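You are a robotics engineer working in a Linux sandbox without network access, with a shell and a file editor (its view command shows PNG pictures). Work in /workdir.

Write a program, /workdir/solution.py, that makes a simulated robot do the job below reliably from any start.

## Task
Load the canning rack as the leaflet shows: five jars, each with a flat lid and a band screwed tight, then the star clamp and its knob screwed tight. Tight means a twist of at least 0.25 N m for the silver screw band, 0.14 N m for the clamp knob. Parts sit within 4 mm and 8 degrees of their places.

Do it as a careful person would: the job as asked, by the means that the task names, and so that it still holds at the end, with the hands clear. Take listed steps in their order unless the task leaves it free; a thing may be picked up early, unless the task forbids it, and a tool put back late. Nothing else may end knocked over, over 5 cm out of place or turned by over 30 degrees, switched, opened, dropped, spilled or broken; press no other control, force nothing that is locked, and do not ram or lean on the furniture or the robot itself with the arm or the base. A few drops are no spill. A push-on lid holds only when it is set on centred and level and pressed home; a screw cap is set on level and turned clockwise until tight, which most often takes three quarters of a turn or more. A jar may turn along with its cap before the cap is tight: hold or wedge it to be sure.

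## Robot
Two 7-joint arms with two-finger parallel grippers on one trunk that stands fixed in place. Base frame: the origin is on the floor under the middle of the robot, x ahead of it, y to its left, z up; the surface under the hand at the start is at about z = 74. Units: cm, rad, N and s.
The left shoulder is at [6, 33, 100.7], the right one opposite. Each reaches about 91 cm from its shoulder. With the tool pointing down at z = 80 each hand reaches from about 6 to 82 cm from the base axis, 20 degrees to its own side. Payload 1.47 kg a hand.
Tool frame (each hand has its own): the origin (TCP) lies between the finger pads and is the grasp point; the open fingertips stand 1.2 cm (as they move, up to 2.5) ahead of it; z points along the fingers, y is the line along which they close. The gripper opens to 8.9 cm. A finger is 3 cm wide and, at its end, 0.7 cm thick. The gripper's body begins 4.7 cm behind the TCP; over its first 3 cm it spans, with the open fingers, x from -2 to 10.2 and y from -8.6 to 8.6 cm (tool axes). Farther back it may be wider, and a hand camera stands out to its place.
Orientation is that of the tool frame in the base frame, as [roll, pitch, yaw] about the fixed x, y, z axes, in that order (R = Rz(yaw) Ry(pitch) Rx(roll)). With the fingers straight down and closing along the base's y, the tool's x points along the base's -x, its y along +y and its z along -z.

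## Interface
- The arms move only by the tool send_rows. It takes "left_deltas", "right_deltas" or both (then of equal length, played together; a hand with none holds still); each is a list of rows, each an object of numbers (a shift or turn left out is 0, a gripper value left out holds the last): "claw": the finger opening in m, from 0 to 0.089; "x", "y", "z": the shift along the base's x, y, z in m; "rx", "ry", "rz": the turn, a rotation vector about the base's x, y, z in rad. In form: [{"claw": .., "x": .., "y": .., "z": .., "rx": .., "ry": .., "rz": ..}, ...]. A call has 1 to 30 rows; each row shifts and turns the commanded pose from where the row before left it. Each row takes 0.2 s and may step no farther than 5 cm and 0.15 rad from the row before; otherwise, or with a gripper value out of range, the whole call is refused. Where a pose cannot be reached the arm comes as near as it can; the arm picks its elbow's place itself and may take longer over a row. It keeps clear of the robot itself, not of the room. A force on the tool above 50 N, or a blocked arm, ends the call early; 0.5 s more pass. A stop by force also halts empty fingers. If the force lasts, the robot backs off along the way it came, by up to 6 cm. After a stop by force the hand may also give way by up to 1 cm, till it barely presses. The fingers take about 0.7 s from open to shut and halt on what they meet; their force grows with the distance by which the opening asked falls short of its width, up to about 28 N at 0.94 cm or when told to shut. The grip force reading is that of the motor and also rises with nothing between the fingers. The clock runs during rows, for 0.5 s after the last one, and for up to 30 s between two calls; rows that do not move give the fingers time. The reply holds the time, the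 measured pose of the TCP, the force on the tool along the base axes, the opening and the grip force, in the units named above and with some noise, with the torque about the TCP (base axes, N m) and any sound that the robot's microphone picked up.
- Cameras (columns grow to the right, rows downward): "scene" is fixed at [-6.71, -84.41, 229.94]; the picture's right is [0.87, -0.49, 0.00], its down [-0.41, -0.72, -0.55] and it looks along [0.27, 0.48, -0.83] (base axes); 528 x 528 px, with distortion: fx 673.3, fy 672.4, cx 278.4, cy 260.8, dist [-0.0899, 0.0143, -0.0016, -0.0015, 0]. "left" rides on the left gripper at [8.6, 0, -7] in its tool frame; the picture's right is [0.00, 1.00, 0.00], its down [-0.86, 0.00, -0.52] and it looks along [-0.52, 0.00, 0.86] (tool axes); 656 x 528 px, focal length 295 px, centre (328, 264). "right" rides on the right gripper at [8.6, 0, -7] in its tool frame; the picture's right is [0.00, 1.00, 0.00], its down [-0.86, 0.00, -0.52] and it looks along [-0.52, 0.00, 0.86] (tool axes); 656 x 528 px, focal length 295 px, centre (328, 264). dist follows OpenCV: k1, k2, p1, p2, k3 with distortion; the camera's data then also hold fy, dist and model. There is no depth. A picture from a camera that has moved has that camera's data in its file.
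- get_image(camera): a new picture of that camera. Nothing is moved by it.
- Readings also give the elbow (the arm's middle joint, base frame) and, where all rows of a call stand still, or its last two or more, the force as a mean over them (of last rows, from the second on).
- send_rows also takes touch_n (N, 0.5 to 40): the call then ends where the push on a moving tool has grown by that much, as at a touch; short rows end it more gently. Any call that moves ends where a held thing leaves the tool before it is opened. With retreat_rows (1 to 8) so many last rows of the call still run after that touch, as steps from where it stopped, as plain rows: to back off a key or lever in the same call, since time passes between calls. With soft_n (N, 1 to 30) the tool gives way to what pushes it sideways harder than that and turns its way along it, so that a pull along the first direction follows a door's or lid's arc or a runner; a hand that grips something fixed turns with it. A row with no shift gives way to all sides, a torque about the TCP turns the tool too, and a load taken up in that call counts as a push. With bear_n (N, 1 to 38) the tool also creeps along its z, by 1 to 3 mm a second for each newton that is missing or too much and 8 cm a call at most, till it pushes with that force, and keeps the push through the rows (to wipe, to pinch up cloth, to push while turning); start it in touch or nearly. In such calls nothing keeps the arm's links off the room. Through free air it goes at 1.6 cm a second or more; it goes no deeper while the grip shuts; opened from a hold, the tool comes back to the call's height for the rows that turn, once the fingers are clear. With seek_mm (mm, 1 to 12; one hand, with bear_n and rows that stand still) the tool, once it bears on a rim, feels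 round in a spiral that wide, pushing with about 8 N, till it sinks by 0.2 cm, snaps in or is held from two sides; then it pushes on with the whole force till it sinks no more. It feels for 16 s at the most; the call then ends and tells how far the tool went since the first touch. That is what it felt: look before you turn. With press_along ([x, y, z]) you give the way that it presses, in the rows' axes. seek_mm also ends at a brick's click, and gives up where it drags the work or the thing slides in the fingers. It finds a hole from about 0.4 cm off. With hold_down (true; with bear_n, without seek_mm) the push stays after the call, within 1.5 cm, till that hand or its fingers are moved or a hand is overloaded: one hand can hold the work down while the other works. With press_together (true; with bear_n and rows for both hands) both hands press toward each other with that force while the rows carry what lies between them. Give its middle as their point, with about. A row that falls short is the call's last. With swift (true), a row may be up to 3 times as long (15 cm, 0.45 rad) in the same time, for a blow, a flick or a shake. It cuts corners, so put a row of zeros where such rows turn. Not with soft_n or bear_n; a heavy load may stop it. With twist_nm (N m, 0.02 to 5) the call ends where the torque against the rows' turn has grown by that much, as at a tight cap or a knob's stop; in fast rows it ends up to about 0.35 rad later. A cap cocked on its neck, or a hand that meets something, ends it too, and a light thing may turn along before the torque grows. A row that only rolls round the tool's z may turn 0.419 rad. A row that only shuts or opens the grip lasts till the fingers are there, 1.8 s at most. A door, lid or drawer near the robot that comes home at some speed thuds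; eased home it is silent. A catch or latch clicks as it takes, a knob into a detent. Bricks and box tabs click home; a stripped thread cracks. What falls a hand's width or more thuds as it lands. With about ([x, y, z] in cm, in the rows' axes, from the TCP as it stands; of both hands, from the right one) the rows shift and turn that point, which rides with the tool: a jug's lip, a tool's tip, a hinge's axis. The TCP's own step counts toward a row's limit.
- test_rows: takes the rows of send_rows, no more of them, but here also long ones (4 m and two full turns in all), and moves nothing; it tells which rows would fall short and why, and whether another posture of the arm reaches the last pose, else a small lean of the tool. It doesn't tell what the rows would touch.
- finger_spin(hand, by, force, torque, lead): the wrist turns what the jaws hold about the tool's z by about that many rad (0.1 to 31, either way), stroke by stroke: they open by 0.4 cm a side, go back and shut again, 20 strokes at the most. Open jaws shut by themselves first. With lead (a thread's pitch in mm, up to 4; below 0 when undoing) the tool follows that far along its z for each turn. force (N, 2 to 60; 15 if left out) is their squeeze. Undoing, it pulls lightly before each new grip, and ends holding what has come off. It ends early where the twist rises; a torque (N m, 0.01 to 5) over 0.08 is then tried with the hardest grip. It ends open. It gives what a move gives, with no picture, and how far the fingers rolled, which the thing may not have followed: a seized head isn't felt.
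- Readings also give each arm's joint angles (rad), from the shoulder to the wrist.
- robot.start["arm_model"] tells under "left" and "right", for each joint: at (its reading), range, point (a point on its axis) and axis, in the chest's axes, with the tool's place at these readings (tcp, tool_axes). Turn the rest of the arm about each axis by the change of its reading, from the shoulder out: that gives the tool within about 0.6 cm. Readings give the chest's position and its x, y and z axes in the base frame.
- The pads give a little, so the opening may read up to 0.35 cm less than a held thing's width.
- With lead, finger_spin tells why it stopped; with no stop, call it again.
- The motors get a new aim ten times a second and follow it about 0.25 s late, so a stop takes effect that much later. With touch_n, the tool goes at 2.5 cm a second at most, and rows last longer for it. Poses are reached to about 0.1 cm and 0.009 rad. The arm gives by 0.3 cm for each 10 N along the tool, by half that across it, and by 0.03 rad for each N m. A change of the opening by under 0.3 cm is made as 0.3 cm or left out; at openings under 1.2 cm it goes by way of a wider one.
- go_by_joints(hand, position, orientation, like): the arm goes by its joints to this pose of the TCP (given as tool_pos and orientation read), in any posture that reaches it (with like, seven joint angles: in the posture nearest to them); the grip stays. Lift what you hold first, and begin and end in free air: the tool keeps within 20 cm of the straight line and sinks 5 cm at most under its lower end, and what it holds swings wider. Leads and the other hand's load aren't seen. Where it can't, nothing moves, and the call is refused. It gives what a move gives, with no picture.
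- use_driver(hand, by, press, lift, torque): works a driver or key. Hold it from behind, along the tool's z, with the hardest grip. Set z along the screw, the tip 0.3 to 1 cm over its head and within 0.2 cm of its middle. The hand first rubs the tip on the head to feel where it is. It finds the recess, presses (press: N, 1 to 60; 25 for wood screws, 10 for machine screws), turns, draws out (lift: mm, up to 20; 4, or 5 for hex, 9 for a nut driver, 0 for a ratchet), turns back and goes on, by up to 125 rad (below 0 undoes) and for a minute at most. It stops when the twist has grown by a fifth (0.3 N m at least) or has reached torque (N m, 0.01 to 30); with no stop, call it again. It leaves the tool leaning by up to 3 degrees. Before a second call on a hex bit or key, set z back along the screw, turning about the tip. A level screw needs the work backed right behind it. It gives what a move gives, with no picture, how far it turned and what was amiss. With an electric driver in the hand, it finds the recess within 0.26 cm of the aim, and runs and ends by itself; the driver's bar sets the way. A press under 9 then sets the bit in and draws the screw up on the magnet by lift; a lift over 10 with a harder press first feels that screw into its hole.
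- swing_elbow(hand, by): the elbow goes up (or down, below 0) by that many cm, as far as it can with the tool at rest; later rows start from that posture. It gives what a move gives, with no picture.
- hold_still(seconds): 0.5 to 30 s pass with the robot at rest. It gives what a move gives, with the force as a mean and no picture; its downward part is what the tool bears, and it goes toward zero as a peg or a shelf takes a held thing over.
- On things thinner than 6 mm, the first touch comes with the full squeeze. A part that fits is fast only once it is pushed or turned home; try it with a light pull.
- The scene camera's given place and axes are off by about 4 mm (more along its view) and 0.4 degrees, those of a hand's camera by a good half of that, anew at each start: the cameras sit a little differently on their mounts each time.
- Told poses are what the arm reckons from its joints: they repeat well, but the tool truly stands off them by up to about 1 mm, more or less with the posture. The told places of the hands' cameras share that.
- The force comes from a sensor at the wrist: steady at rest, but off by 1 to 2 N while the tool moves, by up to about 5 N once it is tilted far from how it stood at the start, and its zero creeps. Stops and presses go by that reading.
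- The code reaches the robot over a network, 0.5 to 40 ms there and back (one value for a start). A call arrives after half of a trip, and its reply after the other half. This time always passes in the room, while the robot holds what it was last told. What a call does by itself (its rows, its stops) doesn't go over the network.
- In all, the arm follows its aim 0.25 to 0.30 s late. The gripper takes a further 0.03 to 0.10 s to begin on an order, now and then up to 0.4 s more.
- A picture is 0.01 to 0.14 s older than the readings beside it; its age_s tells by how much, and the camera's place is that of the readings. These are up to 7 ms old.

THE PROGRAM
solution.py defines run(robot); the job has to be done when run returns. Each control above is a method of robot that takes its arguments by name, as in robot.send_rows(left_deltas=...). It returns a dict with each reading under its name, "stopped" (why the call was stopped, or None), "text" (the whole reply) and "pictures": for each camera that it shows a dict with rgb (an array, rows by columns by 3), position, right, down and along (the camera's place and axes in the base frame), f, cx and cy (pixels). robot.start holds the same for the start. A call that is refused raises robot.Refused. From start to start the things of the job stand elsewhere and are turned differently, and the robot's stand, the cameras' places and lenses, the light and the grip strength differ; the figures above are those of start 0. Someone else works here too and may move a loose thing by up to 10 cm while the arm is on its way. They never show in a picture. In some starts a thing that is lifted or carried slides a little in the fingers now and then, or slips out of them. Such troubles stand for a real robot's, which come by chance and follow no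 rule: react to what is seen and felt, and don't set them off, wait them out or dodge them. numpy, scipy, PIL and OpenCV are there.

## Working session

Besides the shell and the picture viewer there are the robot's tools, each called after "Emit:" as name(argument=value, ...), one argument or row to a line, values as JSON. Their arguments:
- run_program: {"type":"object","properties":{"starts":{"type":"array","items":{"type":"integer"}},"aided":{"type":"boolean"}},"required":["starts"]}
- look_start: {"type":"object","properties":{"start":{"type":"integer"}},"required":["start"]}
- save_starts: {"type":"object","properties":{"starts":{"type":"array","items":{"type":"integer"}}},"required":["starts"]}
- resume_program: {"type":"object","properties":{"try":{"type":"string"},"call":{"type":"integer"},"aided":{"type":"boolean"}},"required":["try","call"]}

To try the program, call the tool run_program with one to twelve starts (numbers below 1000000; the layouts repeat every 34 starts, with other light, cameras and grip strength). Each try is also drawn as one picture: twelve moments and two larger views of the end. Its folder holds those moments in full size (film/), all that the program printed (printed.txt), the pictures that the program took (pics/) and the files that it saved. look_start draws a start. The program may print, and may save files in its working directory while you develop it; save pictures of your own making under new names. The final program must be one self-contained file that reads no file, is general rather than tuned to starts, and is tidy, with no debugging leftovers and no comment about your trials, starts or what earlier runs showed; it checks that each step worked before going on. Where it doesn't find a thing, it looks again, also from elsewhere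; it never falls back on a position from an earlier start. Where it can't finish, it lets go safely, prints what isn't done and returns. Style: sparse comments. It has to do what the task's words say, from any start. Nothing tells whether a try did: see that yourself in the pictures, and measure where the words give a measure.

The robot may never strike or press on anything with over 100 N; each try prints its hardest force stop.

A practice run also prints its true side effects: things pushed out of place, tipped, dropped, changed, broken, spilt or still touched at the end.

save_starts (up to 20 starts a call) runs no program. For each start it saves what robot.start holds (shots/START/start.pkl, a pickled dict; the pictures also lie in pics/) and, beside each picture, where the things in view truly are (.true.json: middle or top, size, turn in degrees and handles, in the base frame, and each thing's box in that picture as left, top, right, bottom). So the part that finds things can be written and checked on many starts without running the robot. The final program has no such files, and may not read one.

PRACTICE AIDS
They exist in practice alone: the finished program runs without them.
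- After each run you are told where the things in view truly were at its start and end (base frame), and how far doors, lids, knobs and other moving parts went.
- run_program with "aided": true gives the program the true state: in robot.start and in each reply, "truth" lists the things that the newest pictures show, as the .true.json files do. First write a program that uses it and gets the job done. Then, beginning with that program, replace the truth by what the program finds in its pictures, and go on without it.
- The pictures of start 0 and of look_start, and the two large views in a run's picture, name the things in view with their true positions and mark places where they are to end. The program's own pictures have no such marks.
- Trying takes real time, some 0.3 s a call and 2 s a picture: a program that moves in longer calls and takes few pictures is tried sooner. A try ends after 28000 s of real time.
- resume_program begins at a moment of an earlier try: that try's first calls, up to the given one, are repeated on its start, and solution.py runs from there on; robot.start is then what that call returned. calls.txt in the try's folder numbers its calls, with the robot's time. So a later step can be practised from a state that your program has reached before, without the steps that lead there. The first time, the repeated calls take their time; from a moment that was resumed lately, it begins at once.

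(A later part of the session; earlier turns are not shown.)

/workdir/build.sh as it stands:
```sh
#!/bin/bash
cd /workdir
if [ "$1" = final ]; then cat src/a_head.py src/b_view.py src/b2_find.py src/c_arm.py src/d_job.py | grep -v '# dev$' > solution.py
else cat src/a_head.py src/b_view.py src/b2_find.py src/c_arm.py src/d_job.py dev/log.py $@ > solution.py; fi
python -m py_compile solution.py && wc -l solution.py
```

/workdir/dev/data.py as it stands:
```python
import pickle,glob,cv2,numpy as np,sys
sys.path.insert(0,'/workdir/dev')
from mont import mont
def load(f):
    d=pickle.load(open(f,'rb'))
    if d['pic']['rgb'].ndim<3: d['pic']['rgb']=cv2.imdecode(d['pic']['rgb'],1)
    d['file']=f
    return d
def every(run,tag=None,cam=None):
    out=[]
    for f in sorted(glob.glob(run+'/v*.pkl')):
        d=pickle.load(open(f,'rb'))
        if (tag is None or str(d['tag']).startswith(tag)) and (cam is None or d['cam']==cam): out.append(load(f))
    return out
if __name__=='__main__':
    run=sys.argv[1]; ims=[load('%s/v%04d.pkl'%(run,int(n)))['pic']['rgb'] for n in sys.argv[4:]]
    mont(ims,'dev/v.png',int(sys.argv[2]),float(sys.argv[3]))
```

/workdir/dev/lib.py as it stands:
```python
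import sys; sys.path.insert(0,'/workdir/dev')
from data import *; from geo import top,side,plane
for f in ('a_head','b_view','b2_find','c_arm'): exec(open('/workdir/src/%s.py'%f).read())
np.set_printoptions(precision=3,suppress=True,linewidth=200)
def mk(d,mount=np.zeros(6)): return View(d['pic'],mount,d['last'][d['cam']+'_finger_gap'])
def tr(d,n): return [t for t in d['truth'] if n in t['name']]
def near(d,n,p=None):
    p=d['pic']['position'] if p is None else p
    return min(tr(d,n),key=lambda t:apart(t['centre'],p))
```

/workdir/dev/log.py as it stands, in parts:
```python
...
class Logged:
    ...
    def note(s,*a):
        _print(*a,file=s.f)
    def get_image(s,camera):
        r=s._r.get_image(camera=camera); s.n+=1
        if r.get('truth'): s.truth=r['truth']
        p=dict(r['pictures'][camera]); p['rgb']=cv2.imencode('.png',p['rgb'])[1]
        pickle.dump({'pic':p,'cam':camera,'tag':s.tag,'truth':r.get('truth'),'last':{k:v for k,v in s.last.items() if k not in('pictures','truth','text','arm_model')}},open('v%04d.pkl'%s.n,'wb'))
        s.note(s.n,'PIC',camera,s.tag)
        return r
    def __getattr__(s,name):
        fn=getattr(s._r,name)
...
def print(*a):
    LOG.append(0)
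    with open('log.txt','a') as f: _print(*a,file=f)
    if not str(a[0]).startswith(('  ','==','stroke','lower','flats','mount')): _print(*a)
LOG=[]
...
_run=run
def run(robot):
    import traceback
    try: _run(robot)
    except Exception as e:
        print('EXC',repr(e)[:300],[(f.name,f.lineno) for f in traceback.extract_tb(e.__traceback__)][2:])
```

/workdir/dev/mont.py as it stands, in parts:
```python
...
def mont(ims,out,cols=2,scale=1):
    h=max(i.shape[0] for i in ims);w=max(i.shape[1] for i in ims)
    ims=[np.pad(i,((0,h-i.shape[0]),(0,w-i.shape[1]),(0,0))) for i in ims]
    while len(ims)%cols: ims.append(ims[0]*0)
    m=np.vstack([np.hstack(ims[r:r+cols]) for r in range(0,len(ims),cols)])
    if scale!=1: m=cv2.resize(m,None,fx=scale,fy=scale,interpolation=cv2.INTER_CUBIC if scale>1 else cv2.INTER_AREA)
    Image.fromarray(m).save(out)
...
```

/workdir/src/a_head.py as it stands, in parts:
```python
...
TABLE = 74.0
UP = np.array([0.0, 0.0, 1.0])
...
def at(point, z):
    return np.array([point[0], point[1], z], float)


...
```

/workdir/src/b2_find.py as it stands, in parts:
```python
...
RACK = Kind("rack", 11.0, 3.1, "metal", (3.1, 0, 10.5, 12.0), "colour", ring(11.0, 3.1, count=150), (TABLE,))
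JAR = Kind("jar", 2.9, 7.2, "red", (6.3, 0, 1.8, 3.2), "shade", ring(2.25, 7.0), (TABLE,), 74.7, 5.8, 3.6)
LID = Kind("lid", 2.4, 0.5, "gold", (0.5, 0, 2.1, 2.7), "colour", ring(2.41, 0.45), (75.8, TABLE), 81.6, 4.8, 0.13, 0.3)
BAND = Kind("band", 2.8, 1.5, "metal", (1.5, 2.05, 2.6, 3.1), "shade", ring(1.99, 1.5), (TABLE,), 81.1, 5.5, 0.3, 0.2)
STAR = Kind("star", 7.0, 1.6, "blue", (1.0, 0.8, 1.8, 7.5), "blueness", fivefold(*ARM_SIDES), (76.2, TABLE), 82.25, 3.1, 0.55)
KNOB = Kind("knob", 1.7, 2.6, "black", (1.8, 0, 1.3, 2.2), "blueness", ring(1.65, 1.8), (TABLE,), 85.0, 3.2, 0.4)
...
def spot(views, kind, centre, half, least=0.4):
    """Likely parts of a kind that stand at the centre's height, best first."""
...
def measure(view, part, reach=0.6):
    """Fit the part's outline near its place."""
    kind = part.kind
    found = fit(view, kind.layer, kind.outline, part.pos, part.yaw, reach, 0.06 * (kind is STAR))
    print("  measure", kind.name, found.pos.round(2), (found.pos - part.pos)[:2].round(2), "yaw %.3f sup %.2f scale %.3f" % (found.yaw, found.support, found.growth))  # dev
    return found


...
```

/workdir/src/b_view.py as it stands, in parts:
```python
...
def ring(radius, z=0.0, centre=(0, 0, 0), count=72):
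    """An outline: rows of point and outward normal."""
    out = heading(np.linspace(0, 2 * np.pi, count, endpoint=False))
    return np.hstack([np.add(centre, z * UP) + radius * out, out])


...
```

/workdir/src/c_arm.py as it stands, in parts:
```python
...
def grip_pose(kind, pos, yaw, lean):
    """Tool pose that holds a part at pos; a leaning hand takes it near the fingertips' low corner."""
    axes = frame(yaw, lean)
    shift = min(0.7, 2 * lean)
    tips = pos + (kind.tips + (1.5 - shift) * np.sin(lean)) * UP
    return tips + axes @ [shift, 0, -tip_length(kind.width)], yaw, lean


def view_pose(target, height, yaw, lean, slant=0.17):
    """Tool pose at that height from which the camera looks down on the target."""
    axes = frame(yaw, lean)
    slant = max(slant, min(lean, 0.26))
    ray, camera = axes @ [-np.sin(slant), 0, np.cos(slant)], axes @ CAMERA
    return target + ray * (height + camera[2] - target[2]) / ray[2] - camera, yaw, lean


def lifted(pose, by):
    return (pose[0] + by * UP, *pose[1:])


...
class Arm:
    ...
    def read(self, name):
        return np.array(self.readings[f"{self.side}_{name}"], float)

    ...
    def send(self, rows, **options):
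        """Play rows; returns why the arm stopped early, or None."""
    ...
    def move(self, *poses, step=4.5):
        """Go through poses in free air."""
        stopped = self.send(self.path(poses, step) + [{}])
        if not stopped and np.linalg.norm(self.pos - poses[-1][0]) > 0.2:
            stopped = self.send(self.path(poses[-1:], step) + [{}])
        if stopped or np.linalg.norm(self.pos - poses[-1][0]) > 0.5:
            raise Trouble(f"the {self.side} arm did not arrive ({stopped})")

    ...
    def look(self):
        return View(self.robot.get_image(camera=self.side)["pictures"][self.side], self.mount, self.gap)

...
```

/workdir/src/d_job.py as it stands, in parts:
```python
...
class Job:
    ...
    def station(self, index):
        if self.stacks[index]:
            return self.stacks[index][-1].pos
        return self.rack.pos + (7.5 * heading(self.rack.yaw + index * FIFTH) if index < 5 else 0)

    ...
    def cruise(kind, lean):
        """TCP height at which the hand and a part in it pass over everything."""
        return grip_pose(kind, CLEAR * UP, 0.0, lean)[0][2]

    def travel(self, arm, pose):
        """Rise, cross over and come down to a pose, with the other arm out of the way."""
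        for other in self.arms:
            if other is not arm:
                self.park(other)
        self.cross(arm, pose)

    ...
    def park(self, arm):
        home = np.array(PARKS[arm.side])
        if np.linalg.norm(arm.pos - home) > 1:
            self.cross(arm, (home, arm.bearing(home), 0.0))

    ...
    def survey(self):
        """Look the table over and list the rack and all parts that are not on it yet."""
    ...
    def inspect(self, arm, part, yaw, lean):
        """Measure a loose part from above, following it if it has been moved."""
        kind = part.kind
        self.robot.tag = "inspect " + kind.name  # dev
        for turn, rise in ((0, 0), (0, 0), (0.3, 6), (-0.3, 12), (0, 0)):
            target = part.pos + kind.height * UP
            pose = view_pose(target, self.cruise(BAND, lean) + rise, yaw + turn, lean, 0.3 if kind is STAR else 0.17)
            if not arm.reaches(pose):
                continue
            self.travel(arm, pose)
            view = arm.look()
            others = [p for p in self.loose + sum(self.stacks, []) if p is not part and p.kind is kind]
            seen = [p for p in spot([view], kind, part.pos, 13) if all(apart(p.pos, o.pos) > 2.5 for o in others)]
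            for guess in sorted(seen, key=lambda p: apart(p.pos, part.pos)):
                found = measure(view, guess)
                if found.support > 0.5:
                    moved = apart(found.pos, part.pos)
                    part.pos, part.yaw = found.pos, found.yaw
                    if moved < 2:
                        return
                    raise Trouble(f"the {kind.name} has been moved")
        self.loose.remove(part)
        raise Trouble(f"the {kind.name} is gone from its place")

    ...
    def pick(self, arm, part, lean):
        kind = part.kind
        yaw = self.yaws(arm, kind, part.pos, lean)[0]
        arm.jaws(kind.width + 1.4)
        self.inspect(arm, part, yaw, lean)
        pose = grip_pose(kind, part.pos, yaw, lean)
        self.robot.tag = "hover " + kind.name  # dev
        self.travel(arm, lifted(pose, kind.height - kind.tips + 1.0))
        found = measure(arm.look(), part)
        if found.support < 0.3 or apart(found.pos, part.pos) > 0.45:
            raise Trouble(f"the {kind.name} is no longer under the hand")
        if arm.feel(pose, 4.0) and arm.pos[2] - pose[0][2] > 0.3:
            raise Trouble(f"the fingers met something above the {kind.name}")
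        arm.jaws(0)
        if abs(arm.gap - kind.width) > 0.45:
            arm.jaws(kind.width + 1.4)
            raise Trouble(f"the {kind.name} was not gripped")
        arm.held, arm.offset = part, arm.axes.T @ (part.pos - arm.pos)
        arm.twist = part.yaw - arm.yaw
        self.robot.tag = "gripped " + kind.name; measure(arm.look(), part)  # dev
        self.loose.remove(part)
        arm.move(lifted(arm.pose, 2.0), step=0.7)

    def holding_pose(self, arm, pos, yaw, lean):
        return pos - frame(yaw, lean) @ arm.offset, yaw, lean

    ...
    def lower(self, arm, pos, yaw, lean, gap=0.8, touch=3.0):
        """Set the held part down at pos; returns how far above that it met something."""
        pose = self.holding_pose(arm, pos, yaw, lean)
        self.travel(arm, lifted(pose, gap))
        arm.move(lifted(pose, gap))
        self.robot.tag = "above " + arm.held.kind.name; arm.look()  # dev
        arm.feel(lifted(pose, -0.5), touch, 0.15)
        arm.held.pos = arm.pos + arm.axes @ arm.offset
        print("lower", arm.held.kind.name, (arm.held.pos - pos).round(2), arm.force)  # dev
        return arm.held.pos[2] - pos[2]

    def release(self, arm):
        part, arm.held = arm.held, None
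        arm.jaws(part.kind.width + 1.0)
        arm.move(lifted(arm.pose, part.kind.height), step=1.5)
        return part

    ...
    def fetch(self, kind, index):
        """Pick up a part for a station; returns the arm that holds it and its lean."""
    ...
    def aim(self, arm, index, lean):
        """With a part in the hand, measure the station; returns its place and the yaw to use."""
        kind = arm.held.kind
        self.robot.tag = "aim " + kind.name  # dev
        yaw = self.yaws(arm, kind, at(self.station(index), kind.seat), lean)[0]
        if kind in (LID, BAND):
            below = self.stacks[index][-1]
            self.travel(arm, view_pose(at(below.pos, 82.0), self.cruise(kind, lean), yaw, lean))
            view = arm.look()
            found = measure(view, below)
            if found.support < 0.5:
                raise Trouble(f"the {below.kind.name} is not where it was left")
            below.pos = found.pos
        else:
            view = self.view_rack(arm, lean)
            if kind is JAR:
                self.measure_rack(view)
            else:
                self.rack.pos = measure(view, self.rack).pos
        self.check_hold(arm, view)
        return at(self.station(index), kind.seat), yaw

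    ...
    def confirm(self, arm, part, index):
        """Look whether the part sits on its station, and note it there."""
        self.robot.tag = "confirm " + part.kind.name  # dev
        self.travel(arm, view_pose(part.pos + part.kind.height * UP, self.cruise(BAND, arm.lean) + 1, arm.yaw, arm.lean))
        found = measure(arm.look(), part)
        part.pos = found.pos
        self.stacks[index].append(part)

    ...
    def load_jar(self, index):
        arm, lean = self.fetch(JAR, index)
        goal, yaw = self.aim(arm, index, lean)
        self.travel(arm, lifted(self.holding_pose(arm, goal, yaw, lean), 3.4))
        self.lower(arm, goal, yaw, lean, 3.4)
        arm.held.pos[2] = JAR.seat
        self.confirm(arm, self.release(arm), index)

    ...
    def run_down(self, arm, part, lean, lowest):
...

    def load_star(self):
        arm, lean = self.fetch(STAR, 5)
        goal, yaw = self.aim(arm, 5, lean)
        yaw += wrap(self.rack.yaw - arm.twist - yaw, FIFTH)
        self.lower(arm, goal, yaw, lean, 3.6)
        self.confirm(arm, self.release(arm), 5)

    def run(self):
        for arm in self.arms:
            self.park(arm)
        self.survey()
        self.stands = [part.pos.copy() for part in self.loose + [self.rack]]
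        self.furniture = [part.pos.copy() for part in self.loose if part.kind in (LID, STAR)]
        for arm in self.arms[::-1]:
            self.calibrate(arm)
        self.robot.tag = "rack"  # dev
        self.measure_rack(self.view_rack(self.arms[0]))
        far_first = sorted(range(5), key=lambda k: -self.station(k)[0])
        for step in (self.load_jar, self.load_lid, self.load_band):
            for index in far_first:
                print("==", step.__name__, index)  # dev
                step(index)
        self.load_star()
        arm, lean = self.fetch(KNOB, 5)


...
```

```bash
cd /workdir && grep -v "^[0-9]* [lr] \|spot\|PIC" runs/020_start3/log.txt | cut -c1-130 | head -90; tail -32 runs/020_start3/log.txt | cut -c1-260
```

```text
  measure band [ 55.1  -31.06  74.  ] [ 0.08 -0.26] yaw 0.000 sup 1.00 scale -0.050
  measure band [ 55.13 -31.06  74.  ] [ 0.11 -0.25] yaw 0.000 sup 1.00 scale -0.068
  measure band [ 55.15 -31.21  74.  ] [ 0.13 -0.4 ] yaw 0.000 sup 1.00 scale -0.101
  measure band [ 54.94 -30.66  74.  ] [-0.08  0.15] yaw 0.000 sup 1.00 scale -0.084
  measure band [ 54.86 -30.87  74.  ] [-0.16 -0.06] yaw 0.000 sup 1.00 scale -0.069
  measure band [ 54.86 -30.88  74.  ] [-0.16 -0.08] yaw 0.000 sup 1.00 scale -0.052
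mount right [ 0.075  0.177 -0.307 -0.002  0.001  0.002] 0.02191807622632803
  measure band [48.28 -7.71 74.  ] [ 0.2  -0.05] yaw 0.000 sup 1.00 scale -0.018
  measure band [48.29 -7.69 74.  ] [ 0.21 -0.03] yaw 0.000 sup 1.00 scale -0.038
  measure band [48.23 -7.79 74.  ] [ 0.15 -0.13] yaw 0.000 sup 1.00 scale -0.039
  measure band [48.15 -7.78 74.  ] [ 0.08 -0.12] yaw 0.000 sup 1.00 scale -0.063
  measure band [48.09 -7.85 74.  ] [ 0.01 -0.19] yaw 0.000 sup 1.00 scale -0.043
  measure band [48.09 -7.86 74.  ] [ 0.01 -0.2 ] yaw 0.000 sup 1.00 scale -0.025
mount left [ 0.016 -0.033 -0.252 -0.     0.    -0.001] 0.017971168961444822
  measure rack [65.49 10.02 74.  ] [0.18 0.48] yaw 0.000 sup 0.95 scale -0.006
  holes [ 0. -0.  0.] yaw 0.002 sup 0.71
== load_jar 0
  measure jar [48.45  9.33 74.  ] [ 0.07 -0.03] yaw 0.000 sup 1.00 scale 0.015
  measure jar [48.55  9.29 74.  ] [ 0.1  -0.03] yaw 0.000 sup 0.67 scale 0.024
  measure jar [48.62  9.34 74.  ] [0.18 0.01] yaw 0.000 sup 0.51 scale -0.006
  measure rack [65.49 10.02 74.  ] [-0.  0.] yaw 0.002 sup 0.87 scale -0.003
  holes [ 0.02 -0.02  0.  ] yaw -0.000 sup 0.73
  measure jar [62.09 11.41 88.19] [0.19 0.06] yaw 0.140 sup 0.50 scale -0.013
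lower jar [0.05 0.01 2.07] [-0.3 -0.2 -2.1]
  measure jar [72.96 10.36 74.7 ] [-0.07  0.33] yaw 0.140 sup 0.65 scale 0.005
== load_jar 4
  measure jar [51.05 27.12 74.  ] [ 0.23 -0.04] yaw 0.000 sup 1.00 scale 0.009
  measure jar [51.15 27.11 74.  ] [ 0.09 -0.01] yaw 0.000 sup 0.56 scale 0.025
  measure jar [51.21 27.17 74.  ] [0.15 0.06] yaw 0.000 sup 0.43 scale -0.016
  measure rack [65.49 10.02 74.  ] [-0.  0.] yaw -0.000 sup 0.80 scale 0.003
  holes [-0.    0.01  0.  ] yaw 0.001 sup 0.62
  measure jar [62.87 11.07 88.3 ] [-0.39  0.22] yaw -0.235 sup 0.56 scale -0.043
lower jar [ 0.04 -0.01  0.06] [ 0.  -0.3 -1.4]
  measure jar [67.88  2.96 74.7 ] [0.03 0.08] yaw -0.235 sup 0.82 scale 0.032
== load_jar 1
  measure jar [61.01 42.34 74.  ] [0.21 0.05] yaw 0.000 sup 1.00 scale 0.014
  measure jar [61.12 42.32 74.  ] [ 0.11 -0.02] yaw 0.000 sup 0.83 scale 0.035
  measure jar [61.24 42.36 74.  ] [0.23 0.02] yaw 0.000 sup 0.64 scale -0.044
  measure rack [65.52 10.   74.  ] [ 0.04 -0.03] yaw 0.001 sup 0.79 scale 0.007
  holes [0.02 0.01 0.  ] yaw 0.002 sup 0.51
  measure jar [62.98 10.93 88.24] [-0.34  0.12] yaw -0.533 sup 0.72 scale -0.028
lower jar [ 0.04 -0.11  0.05] [-0.3  0.3 -2.1]
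  measure jar [67.81 17.05 74.7 ] [-0.06  0.03] yaw -0.533 sup 0.56 scale 0.041
== load_jar 3
  measure jar [52.3  38.53 74.  ] [0.22 0.03] yaw 0.000 sup 1.00 scale 0.009
  measure jar [52.38 38.54 74.  ] [0.08 0.02] yaw 0.000 sup 0.58 scale 0.036
  measure jar [52.44 38.59 74.  ] [0.15 0.07] yaw 0.000 sup 0.47 scale -0.028
  measure rack [65.49 10.01 74.  ] [-0.03  0.01] yaw 0.002 sup 0.73 scale 0.008
  holes [0.01 0.02 0.  ] yaw 0.001 sup 0.49
  measure jar [63.06 10.95 88.32] [-0.45  0.19] yaw -0.492 sup 0.72 scale -0.042
lower jar [-0.01 -0.05  0.02] [ 0.3 -0.7 -2. ]
  measure jar [59.56  5.82 74.7 ] [0.14 0.28] yaw -0.492 sup 0.57 scale 0.017
== load_jar 2
  measure jar [53.26 55.   74.  ] [0.15 0.23] yaw 0.000 sup 1.00 scale 0.010
  measure jar [53.34 55.03 74.  ] [0.08 0.03] yaw 0.000 sup 0.81 scale 0.046
  measure jar [53.39 55.11 74.  ] [0.13 0.11] yaw 0.000 sup 0.31 scale 0.001
  measure rack [65.5 10.  74. ] [ 0.01 -0.01] yaw 0.002 sup 0.61 scale 0.008
  holes [ 0.05 -0.03  0.  ] yaw -0.006 sup 0.33
  measure jar [62.95 11.03 88.25] [-0.44  0.24] yaw -0.812 sup 0.67 scale -0.037
lower jar [0.02 0.01 0.86] [ 0.3 -0.2 -2.6]
  measure jar [59.66 14.69 74.7 ] [0.22 0.29] yaw -0.812 sup 0.74 scale 0.035
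== load_lid 0
  measure lid [ 65.17 -14.08  75.8 ] [-0.05  0.01] yaw 0.000 sup 1.00 scale -0.017
  measure lid [ 65.18 -14.08  75.8 ] [ 0.01 -0.  ] yaw 0.000 sup 1.00 scale 0.034
  measure lid [ 65.23 -14.1   75.8 ] [ 0.06 -0.02] yaw 0.000 sup 0.36 scale 0.035
  measure jar [73.16 10.43 74.7 ] [0.2  0.07] yaw 0.140 sup 0.62 scale 0.034
  measure lid [66.76 12.54 87.45] [-0.03  0.01] yaw 0.348 sup 0.51 scale 0.040
lower lid [ 0.03 -0.12  0.18] [-0.9 -0.5  0.9]
  measure lid [73.01 10.09 81.6 ] [-0.19 -0.22] yaw 0.348 sup 0.75 scale 0.054
== load_lid 4
  measure lid [72.92 -9.82 75.8 ] [-0.06  0.01] yaw 0.000 sup 0.97 scale -0.015
  measure lid [72.93 -9.79 75.8 ] [0.01 0.03] yaw 0.000 sup 0.88 scale 0.025
EXC Trouble('the lid was not gripped') [('run', 860), ('load_lid', 760), ('fetch', 712), ('pick', 631)]
153 l t233 n4  p [65.1, -14.09, 80.59] o [-3.14, -0.248, -0.674] F [-0.2, 0.0, 0.0] Tz 0.0 g 4.8 27.8 j7 -0.159 
154 l t236 n11  p [66.71, 12.52, 90.19] o [3.138, -0.25, -0.326] F [-0.3, 0.1, 0.0] Tz 0.01 g 4.8 27.4 j7 -0.227 
155 PIC left aim lid
  measure jar [73.16 10.43 74.7 ] [0.2  0.07] yaw 0.140 sup 0.62 scale 0.034
  measure lid [66.76 12.54 87.45] [-0.03  0.01] yaw 0.348 sup 0.51 scale 0.040
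156 l t238 n6  p [73.09, 10.39, 85.15] o [3.138, -0.25, -0.326] F [-0.4, 0.2, 0.2] Tz 0.0 g 4.8 27.6 j7 -0.239 
157 l t239 n2  p [73.09, 10.4, 85.16] o [3.14, -0.25, -0.326] F [-0.5, 0.0, 0.2] Tz 0.01 g 4.8 27.2 j7 -0.239 
158 PIC left above lid
159 l t241 n9 {'touch_n': 2.0} p [73.12, 10.3, 84.52] o [3.138, -0.25, -0.326] F [-0.9, -0.5, 0.9] Tz 0.0 g 4.8 28.0 j7 -0.239 stopped in row 7 (left hand): the force on the tool changed by as much as was asked; the commanded pose now lies on the row's line, a
lower lid [ 0.03 -0.12  0.18] [-0.9 -0.5  0.9]
160 l t242 n1  p [73.15, 10.45, 84.55] o [-3.138, -0.255, -0.328] F [-0.1, -0.1, 0.4] Tz 0.01 g 5.76 0.1 j7 -0.241 
161 l t243 n2  p [73.06, 10.4, 85.04] o [3.138, -0.248, -0.327] F [-0.2, -0.1, 0.3] Tz 0.01 g 5.76 0.0 j7 -0.237 
162 l t244 n6  p [66.92, 12.42, 91.26] o [-3.138, -0.253, -0.328] F [-0.5, 0.0, 0.5] Tz 0.01 g 5.76 0.1 j7 -0.213 
163 PIC left confirm lid
  measure lid [73.01 10.09 81.6 ] [-0.19 -0.22] yaw 0.348 sup 0.75 scale 0.054
== load_lid 4
164 r t246 n1  p [35.07, -50.05, 102.96] o [3.138, -0.003, -0.534] F [0.2, 0.0, 0.0] Tz 0.0 g 6.21 0.0 j7 0.155 
165 l t250 n15  p [34.99, 52.06, 103.0] o [-3.138, 0.0, 0.585] F [-0.2, 0.0, 0.3] Tz 0.0 g 5.76 0.1 j7 0.435 
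166 r t253 n15  p [66.83, -12.0, 90.1] o [3.141, -0.101, 0.328] F [0.0, -0.1, 0.4] Tz -0.01 g 6.21 0.0 j7 0.033 
167 PIC right inspect lid
  spot lid [ 73.1 -17.9  75.8] 0.98
  spot lid [73.  -9.8 75.8] 0.94
  spot lid [ 73.3 -25.5  75.8] 0.89
  spot lid [ 65.8 -22.3  75.8] 0.66
  measure lid [72.92 -9.82 75.8 ] [-0.06  0.01] yaw 0.000 sup 0.97 scale -0.015
168 r t255 n7  p [72.85, -9.9, 79.75] o [3.142, -0.101, 0.335] F [0.2, -0.1, 0.1] Tz 0.0 g 6.21 0.1 j7 0.028 
169 PIC right hover lid
  measure lid [72.93 -9.79 75.8 ] [0.01 0.03] yaw 0.000 sup 0.88 scale 0.025
170 r t256 n3 {'touch_n': 4.0} p [72.95, -9.84, 78.35] o [3.142, -0.101, 0.335] F [0.0, -0.1, 0.3] Tz 0.0 g 6.21 0.1 j7 0.028 
171 r t258 n1  p [73.05, -9.74, 78.75] o [3.14, -0.101, 0.333] F [0.1, -0.1, 5.6] Tz 0.0 g 0.0 21.6 j7 0.031 
172 r t260 n1  p [73.05, -9.71, 78.73] o [3.14, -0.105, 0.333] F [0.1, 0.0, 0.0] Tz -0.01 g 6.21 0.2 j7 0.033 
EXC Trouble('the lid was not gripped') [('run', 860), ('load_lid', 760), ('fetch', 712), ('pick', 631)]
```

```bash
cd /workdir && ls -l --time-style=full-iso runs/020_start3/*.pkl | awk '{print $7,$9}' | sed 's/\.[0-9]* / /; s/runs.*\///' | sed -n '1~4p' | tr '\n' ' '; grep "PIC" runs/020_start3/log.txt | awk '{printf "%s:%s%s ",$1,$4,$5}'; cat > dev/crop.py <<'E'
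from lib import *
def mounts(run):
    import re
    M={}
    for l in open(run+'/log.txt'):
        if l.startswith('mount'): M[l.split()[1]]=np.array([float(x) for x in re.search(r'\[(.*)\]',l).group(1).split()])
    return M
def rect(v,c,h,s,grid=1):
    p=dict(v.picture); p['position']=v.eye; p['right'],p['down'],p['along']=v.axes.T
    return top(p,c,h,s,grid)
E
cat > dev/t.py <<'E'
from crop import *
R='runs/020_start3'; M=mounts(R); ims=[]
for d in every(R,'confirm jar')+every(R,'aim lid'):
    v=mk(d,M[d['cam']]); t=near(d,'jar'); ims.append(rect(v,at(t['centre'],81.9),4,45))
for d in every(R,'gripped jar')[:2]+every(R,'aim jar')[:2]+every(R,'above jar')[:2]:
    ims.append(d['pic']['rgb'][110:470,148:508])
mont(ims,'dev/v.png',4,1)
E
python dev/t.py
```

```text
20:03:27 v0006.pkl 20:03:47 v0015.pkl 20:04:07 v0023.pkl 20:04:39 v0032.pkl 20:05:01 v0040.pkl 20:05:21 v0049.pkl 20:06:00 v0064.pkl 20:06:31 v0075.pkl 20:07:16 v0089.pkl 20:08:13 v0104.pkl 20:08:41 v0115.pkl 20:09:22 v0129.pkl 20:10:08 v0144.pkl 20:10:35 v0155.pkl 20:11:07 v0169.pkl 6:survey 8:survey 10:survey 12:survey 15:survey 17:survey 19:cal 21:cal 23:cal 25:cal 27:cal 29:cal 32:cal 34:cal 36:cal 38:cal 40:cal 42:cal 44:rack 47:inspectjar 49:hoverjar 52:grippedjar 55:aimjar 59:abovejar 64:confirmjar 67:inspectjar 69:hoverjar 72:grippedjar 75:aimjar 79:abovejar 84:confirmjar 87:inspectjar 89:hoverjar 92:grippedjar 95:aimjar 99:abovejar 104:confirmjar 107:inspectjar 109:hoverjar 112:grippedjar 115:aimjar 119:abovejar 124:confirmjar 127:inspectjar 129:hoverjar 132:grippedjar 135:aimjar 139:abovejar 144:confirmjar 147:inspectlid 149:hoverlid 152:grippedlid 155:aimlid 158:abovelid 163:confirmlid 167:inspectlid 169:hoverlid 
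```

View /workdir/dev/v.png

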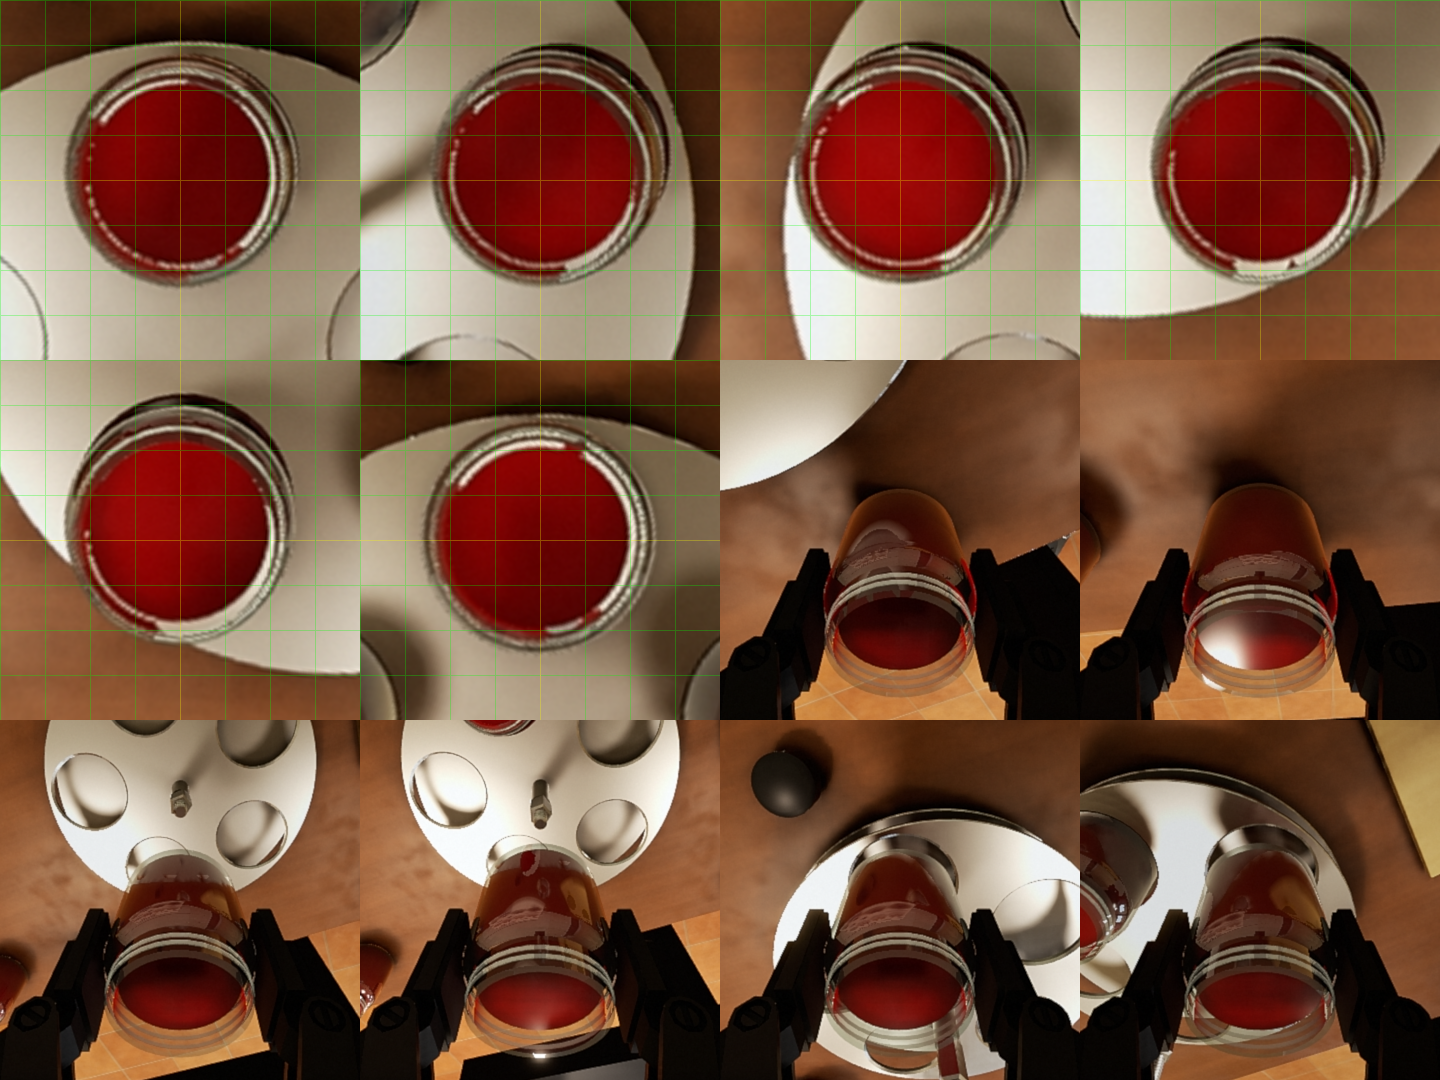

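```bash
cd /workdir && python - <<'E'
import re
def sub(f,a,b,n=1):
    s=open(f).read(); assert a in s,(f,a); open(f,'w').write(s.replace(a,b) if n==0 else s.replace(a,b,n))
F='src/b2_find.py'
sub(F,'ring(2.25, 7.0)','ring(2.33, 6.45)')
sub(F,'81.6, 4.8, 0.13, 0.3)','81.6, 4.8, -0.1, 0.3)')
F='src/c_arm.py'
sub(F,'''    tips = pos + (kind.tips + (1.5 - shift) * np.sin(lean)) * UP
''','''    floor = pos[2] + 0.42 if kind is STAR else TABLE + 0.1
    tips = at(pos, max(pos[2] + kind.tips, floor + (1.5 - shift) * np.sin(lean)))
''')
F='src/d_job.py'
sub(F,'''        if kind in (LID, BAND):
            below''','''        if kind is LID:
            self.travel(arm, view_pose(at(self.station(index), 82.0), self.cruise(kind, lean), yaw, lean))
            view = arm.look()
            spot([view], JAR, self.station(index), 1)  # dev
        elif kind is BAND:
            below''')
sub(F,'''        found = measure(arm.look(), part)
        part.pos = found.pos
''','''        view = arm.look()
        if part.kind is JAR:
            spot([view], JAR, part.pos, 1)  # dev
        else:
            part.pos = measure(view, part).pos
''')
sub(F,'''        self.travel(arm, lifted(self.holding_pose(arm, goal, yaw, lean), 3.4))
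        self.lower(arm, goal, yaw, lean, 3.4)
''','''        self.lower(arm, goal, yaw, lean, 3.4, 7.0)
''')
sub(F,'''        arm.move(lifted(pose, gap))
''','')
sub(F,'''        self.lower(arm, goal, yaw, lean, 3.6)
        self.confirm(arm, self.release(arm), 5)
''','''        if self.lower(arm, goal, yaw, lean, 3.6, 4.0) > 0.5:
            arm.send([{}] * 5, bear_n=6, seek_mm=2, press_along=[0, 0, -1])
            print("seek", arm.pos + arm.axes @ arm.offset - goal)  # dev
        arm.held.pos[2] = STAR.seat
        self.confirm(arm, self.release(arm), 5)

    def load_knob(self, index):
        arm, lean = self.fetch(KNOB, 5)
        goal, yaw = self.aim(arm, 5, lean)
        self.lower(arm, goal - 0.5 * UP, yaw, lean, 1.7)
        knob = arm.held
        self.run_down(arm, knob, lean, 83.85)
        self.confirm(arm, self.release(arm), 5)

    def recover(self):
        for arm in self.arms:
            if arm.held and abs(arm.gap - arm.held.kind.width) > 0.5:
                arm.held = None
                self.park(arm)
                self.survey()
            elif arm.held:
                raise RuntimeError("holding")
''')
sub(F,'def load_star(self):','def load_star(self, index):')
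s=open(F).read()
i=s.index("        for step in (self.load_jar"); j=s.index("\n\ndef run(robot)")
s=s[:i]+'''        steps = [(step, index) for step in (self.load_jar, self.load_lid, self.load_band) for index in far_first]
        for step, index in steps + [(self.load_star, 5), (self.load_knob, 5)]:
            for _ in range(4):
                print("==", step.__name__, index)  # dev
                try:
                    step(index)
                    break
                except Trouble as trouble:
                    print("Trying again:", trouble)
                    self.recover()
            else:
                return
'''+s[j:]
open(F,'w').write(s)
F='dev/log.py'
sub(F,"            return r\n        return call","""            if r.get('truth') and r[h+'_finger_force']>8 and r[h+'_finger_gap']>2:
                t=min(r['truth'],key=lambda t:np.linalg.norm(np.subtract(t['centre'],r[h+'_tool_pos']))+(0.7 if 'jar' in t['name'] and r[h+'_finger_gap']<5.65 else 0))
                s.note('      held',t['name'].split()[-1],(Rotation.from_euler('xyz',r[h+'_orientation']).as_matrix().T@np.subtract(t['centre'],r[h+'_tool_pos'])).round(2),'tilt',t['tilt'],'yaw',t['yaw'],t['centre'])
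            return r
        return call""")
sub(F,"'flats','mount'","'flats','mount','seek'")
E
./build.sh
```

```text
943 solution.py
```

Emit:
run_program(
  starts=[0,3,9,22],
  aided=true,
)

```text
start 0: the program ran to its end; ended at 1125 s after 757 calls; force stops 0; side effects: none; picture: runs/021_start0/film.png
truly, at the start (base frame, cm): round canning rack middle [52.4, 8.0, 79.6], turned -91.0 degrees; open strawberry jam jar middle [44.1, 34.3, 77.6], turned -109.0 degrees; flat gold lid middle [60.3, -11.8, 76.0], turned -83.0 degrees; open strawberry jam jar middle [35.1, 16.6, 77.6], turned 43.0 degrees; flat gold lid middle [61.3, -19.9, 76.0], turned -83.0 degrees; open strawberry jam jar middle [33.3, 40.4, 77.6], turned -31.0 degrees; flat gold lid middle [62.3, -28.1, 76.0], turned -83.0 degrees; open strawberry jam jar middle [44.0, 45.1, 77.6], turned 13.0 degrees; flat gold lid middle [53.0, -16.8, 76.0], turned -83.0 degrees; open strawberry jam jar middle [47.8, 57.0, 77.6], turned 97.0 degrees; flat gold lid middle [54.0, -24.9, 76.0], turned -83.0 degrees; blue star clamp middle [70.9, 37.2, 77.0], turned -63.0 degrees; silver screw band middle [32.9, 7.7, 74.7], turned 11.0 degrees; silver screw band middle [33.8, -1.5, 74.7], turned 65.0 degrees; silver screw band middle [42.8, -24.4, 74.7], turned 98.0 degrees; silver screw band middle [42.1, -38.0, 74.7], turned -27.0 degrees
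truly, at the end (base frame, cm): round canning rack middle [52.2, 7.9, 79.6], turned -91.0 degrees; open strawberry jam jar middle [54.5, 15.0, 78.3], turned -177.0 degrees; flat gold lid middle [59.8, 7.9, 81.8], turned -66.0 degrees; open strawberry jam jar middle [59.8, 7.9, 78.3], turned 42.0 degrees; flat gold lid middle [54.6, 0.7, 81.8], turned -60.0 degrees; open strawberry jam jar middle [54.6, 0.7, 78.3], turned -135.0 degrees; flat gold lid middle [45.3, 2.1, 82.3], turned -49.0 degrees; open strawberry jam jar middle [46.1, 12.3, 78.3], turned 3.0 degrees; flat gold lid middle [54.5, 15.0, 81.8], turned -68.0 degrees; open strawberry jam jar middle [45.8, 3.0, 78.9], turned 31.0 degrees; flat gold lid middle [46.2, 12.3, 81.8], turned -89.0 degrees; blue star clamp middle [70.9, 37.2, 77.0], turned -63.0 degrees; silver screw band middle [45.3, 2.2, 82.3], turned -3.0 degrees; silver screw band middle [54.5, 15.0, 81.5], turned 33.0 degrees; silver screw band middle [54.6, 0.7, 81.5], turned 107.0 degrees; silver screw band middle [46.1, 12.3, 81.5], turned -21.0 degrees
Not found: band
Trying again: no band was in sight
Trying again: the band could not be tightened
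Not found: band
Not found: band
Trying again: no band was in sight
Not found: band
Trying again: no band was in sight

start 3: the program ran to its end; ended at 811 s after 512 calls; force stops 0; side effects: cr band4 is still touched; picture: runs/021_start3/film.png
truly, at the start (base frame, cm): round canning rack middle [65.5, 10.0, 79.6], turned -90.0 degrees; open strawberry jam jar middle [48.3, 9.3, 77.6], turned -148.0 degrees; flat gold lid middle [72.9, -9.9, 76.0], turned -89.0 degrees; open strawberry jam jar middle [52.2, 38.5, 77.6], turned 148.0 degrees; flat gold lid middle [73.0, -18.1, 76.0], turned -89.0 degrees; open strawberry jam jar middle [53.2, 54.9, 77.6], turned -162.0 degrees; flat gold lid middle [73.1, -26.3, 76.0], turned -89.0 degrees; open strawberry jam jar middle [50.9, 27.1, 77.6], turned -112.0 degrees; flat gold lid middle [65.1, -14.1, 76.0], turned -89.0 degrees; open strawberry jam jar middle [60.9, 42.3, 77.6], turned -90.0 degrees; flat gold lid middle [65.2, -22.3, 76.0], turned -89.0 degrees; blue star clamp middle [76.5, 43.6, 77.0], turned -31.0 degrees; silver screw band middle [48.1, -7.8, 74.7], turned -8.0 degrees; silver screw band middle [54.9, -31.1, 74.7], turned 86.0 degrees; silver screw band middle [54.8, -16.9, 74.7], turned -98.0 degrees; silver screw band middle [83.1, 1.3, 74.7], turned -31.0 degrees
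truly, at the end (base frame, cm): round canning rack middle [65.5, 10.0, 79.6], turned -90.0 degrees; open strawberry jam jar middle [73.0, 10.1, 78.3], turned -151.0 degrees; flat gold lid middle [68.0, 2.8, 81.8], turned -65.0 degrees; open strawberry jam jar middle [59.5, 5.5, 78.3], turned 100.0 degrees; flat gold lid middle [67.8, 17.2, 81.8], turned -121.0 degrees; open strawberry jam jar middle [60.2, 15.1, 79.3], turned -160.0 degrees; flat gold lid middle [54.7, 11.5, 77.4], turned -63.0 degrees; open strawberry jam jar middle [68.0, 2.9, 78.3], turned 171.0 degrees; flat gold lid middle [73.0, 10.1, 81.8], turned -84.0 degrees; open strawberry jam jar middle [67.8, 17.2, 78.3], turned -156.0 degrees; flat gold lid middle [59.6, 5.5, 81.8], turned -80.0 degrees; blue star clamp middle [76.5, 43.6, 77.0], turned -31.0 degrees; silver screw band middle [73.0, 10.1, 81.5], turned -3.0 degrees; silver screw band middle [59.5, 5.5, 81.5], turned 129.0 degrees; silver screw band middle [68.0, 2.9, 81.5], turned -100.0 degrees; silver screw band middle [67.8, 17.2, 81.5], turned -67.0 degrees
Trying again: the lid is not where it was left
EXC RuntimeError('holding') [('run', 892), ('recover', 870)]

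start 9: the program ran to its end; ended at 1070 s after 633 calls; force stops 0; side effects: none; picture: runs/021_start9/film.png
truly, at the start (base frame, cm): round canning rack middle [64.2, 17.6, 79.6], turned -85.0 degrees; open strawberry jam jar middle [49.0, 37.0, 77.6], turned 142.0 degrees; flat gold lid middle [77.1, -4.4, 76.0], turned -80.0 degrees; open strawberry jam jar middle [52.3, 46.7, 77.6], turned -93.0 degrees; flat gold lid middle [78.5, -12.5, 76.0], turned -80.0 degrees; open strawberry jam jar middle [59.0, 66.9, 77.6], turned 66.0 degrees; flat gold lid middle [79.9, -20.6, 76.0], turned -80.0 degrees; open strawberry jam jar middle [58.5, 34.9, 77.6], turned -179.0 degrees; flat gold lid middle [70.1, -9.8, 76.0], turned -80.0 degrees; open strawberry jam jar middle [53.9, 55.7, 77.6], turned -70.0 degrees; flat gold lid middle [71.5, -17.9, 76.0], turned -80.0 degrees; blue star clamp middle [73.1, 54.6, 77.0], turned -24.0 degrees; silver screw band middle [51.3, 0.6, 74.7], turned -15.0 degrees; silver screw band middle [59.5, -20.9, 74.7], turned 166.0 degrees; silver screw band middle [49.5, -10.0, 74.7], turned -48.0 degrees; silver screw band middle [48.5, -27.6, 74.7], turned -33.0 degrees
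truly, at the end (base frame, cm): round canning rack middle [64.2, 17.6, 79.6], turned -85.0 degrees; open strawberry jam jar middle [67.2, 10.7, 78.3], turned 44.0 degrees; flat gold lid middle [65.8, 25.0, 81.8], turned 169.0 degrees; open strawberry jam jar middle [65.8, 24.9, 78.3], turned -65.0 degrees; flat gold lid middle [67.2, 10.6, 81.8], turned -78.0 degrees; open strawberry jam jar middle [57.6, 21.4, 78.3], turned 57.0 degrees; flat gold lid middle [57.6, 21.5, 81.8], turned -53.0 degrees; open strawberry jam jar middle [71.7, 18.3, 78.3], turned 150.0 degrees; flat gold lid middle [71.7, 18.3, 81.8], turned -76.0 degrees; open strawberry jam jar middle [58.5, 12.5, 78.3], turned -133.0 degrees; flat gold lid middle [58.5, 12.5, 81.8], turned -69.0 degrees; blue star clamp middle [64.6, 17.6, 83.0], turned -84.0 degrees; silver screw band middle [71.7, 18.3, 81.5], turned -15.0 degrees; silver screw band middle [58.5, 12.5, 81.5], turned 172.0 degrees; silver screw band middle [65.8, 24.9, 81.5], turned -73.0 degrees; silver screw band middle [57.6, 21.4, 81.5], turned 5.0 degrees
Trying again: the knob does not run up against a stop
Trying again: the right arm did not arrive (None)
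Trying again: the right arm did not arrive (None)
Trying again: the right arm did not arrive (None)

start 22: the program ran to its end; ended at 1017 s after 618 calls; force stops 0; side effects: cr knob is still touched; picture: runs/021_start22/film.png
truly, at the start (base frame, cm): round canning rack middle [56.1, 9.3, 79.6], turned -105.0 degrees; open strawberry jam jar middle [35.4, 7.7, 77.6], turned 44.0 degrees; flat gold lid middle [62.3, -10.3, 76.0], turned -90.0 degrees; open strawberry jam jar middle [36.1, 29.7, 77.6], turned 38.0 degrees; flat gold lid middle [62.3, -18.5, 76.0], turned -90.0 degrees; open strawberry jam jar middle [35.4, 45.2, 77.6], turned -44.0 degrees; flat gold lid middle [62.3, -26.7, 76.0], turned -90.0 degrees; open strawberry jam jar middle [47.2, 60.8, 77.6], turned -100.0 degrees; flat gold lid middle [54.5, -14.4, 76.0], turned -90.0 degrees; open strawberry jam jar middle [45.2, 30.0, 77.6], turned 173.0 degrees; flat gold lid middle [54.5, -22.6, 76.0], turned -90.0 degrees; blue star clamp middle [59.4, 35.8, 77.0], turned -48.0 degrees; silver screw band middle [41.0, -11.4, 74.7], turned 117.0 degrees; silver screw band middle [72.1, -29.9, 74.7], turned 62.0 degrees; silver screw band middle [34.7, -2.0, 74.7], turned -34.0 degrees; silver screw band middle [53.5, -39.0, 74.7], turned 85.0 degrees
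truly, at the end (base frame, cm): round canning rack middle [56.1, 9.4, 79.6], turned -105.0 degrees; open strawberry jam jar middle [63.4, 7.5, 78.3], turned 53.0 degrees; flat gold lid middle [60.2, 15.8, 81.8], turned -58.0 degrees; open strawberry jam jar middle [56.6, 1.8, 78.3], turned -58.0 degrees; flat gold lid middle [56.6, 1.8, 81.8], turned -73.0 degrees; open strawberry jam jar middle [51.3, 15.2, 78.3], turned -67.0 degrees; flat gold lid middle [49.1, 6.6, 81.8], turned -71.0 degrees; open strawberry jam jar middle [49.1, 6.6, 78.3], turned 169.0 degrees; flat gold lid middle [63.3, 7.5, 81.8], turned -77.0 degrees; open strawberry jam jar middle [60.2, 15.8, 78.3], turned -119.0 degrees; flat gold lid middle [51.3, 15.2, 81.8], turned -44.0 degrees; blue star clamp middle [56.6, 9.2, 83.0], turned -105.0 degrees; silver screw band middle [63.4, 7.5, 81.5], turned 146.0 degrees; silver screw band middle [51.3, 15.2, 81.5], turned -171.0 degrees; silver screw band middle [60.2, 15.8, 81.5], turned 23.0 degrees; silver screw band middle [49.1, 6.6, 81.5], turned 115.0 degrees
Trying again: the knob does not run up against a stop
EXC RuntimeError('holding') [('run', 892), ('recover', 870)]
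```

```bash
cd /workdir; for d in runs/02[1-9]*; do echo $d; ls -l --time-style=full-iso $d/*.pkl | awk '{print $7,$9}' | sed 's/\.[0-9]* / /; s/runs.*\///' | sed -n '1p;$p' | tr '\n' ' '; done
```

```text
runs/021_start0
20:15:34 v0006.pkl 20:58:06 v0757.pkl runs/021_start22
20:15:34 v0006.pkl 20:50:28 v0576.pkl runs/021_start3
20:15:33 v0006.pkl 20:45:07 v0512.pkl runs/021_start9
20:15:35 v0007.pkl 20:56:42 v0624.pkl 
```

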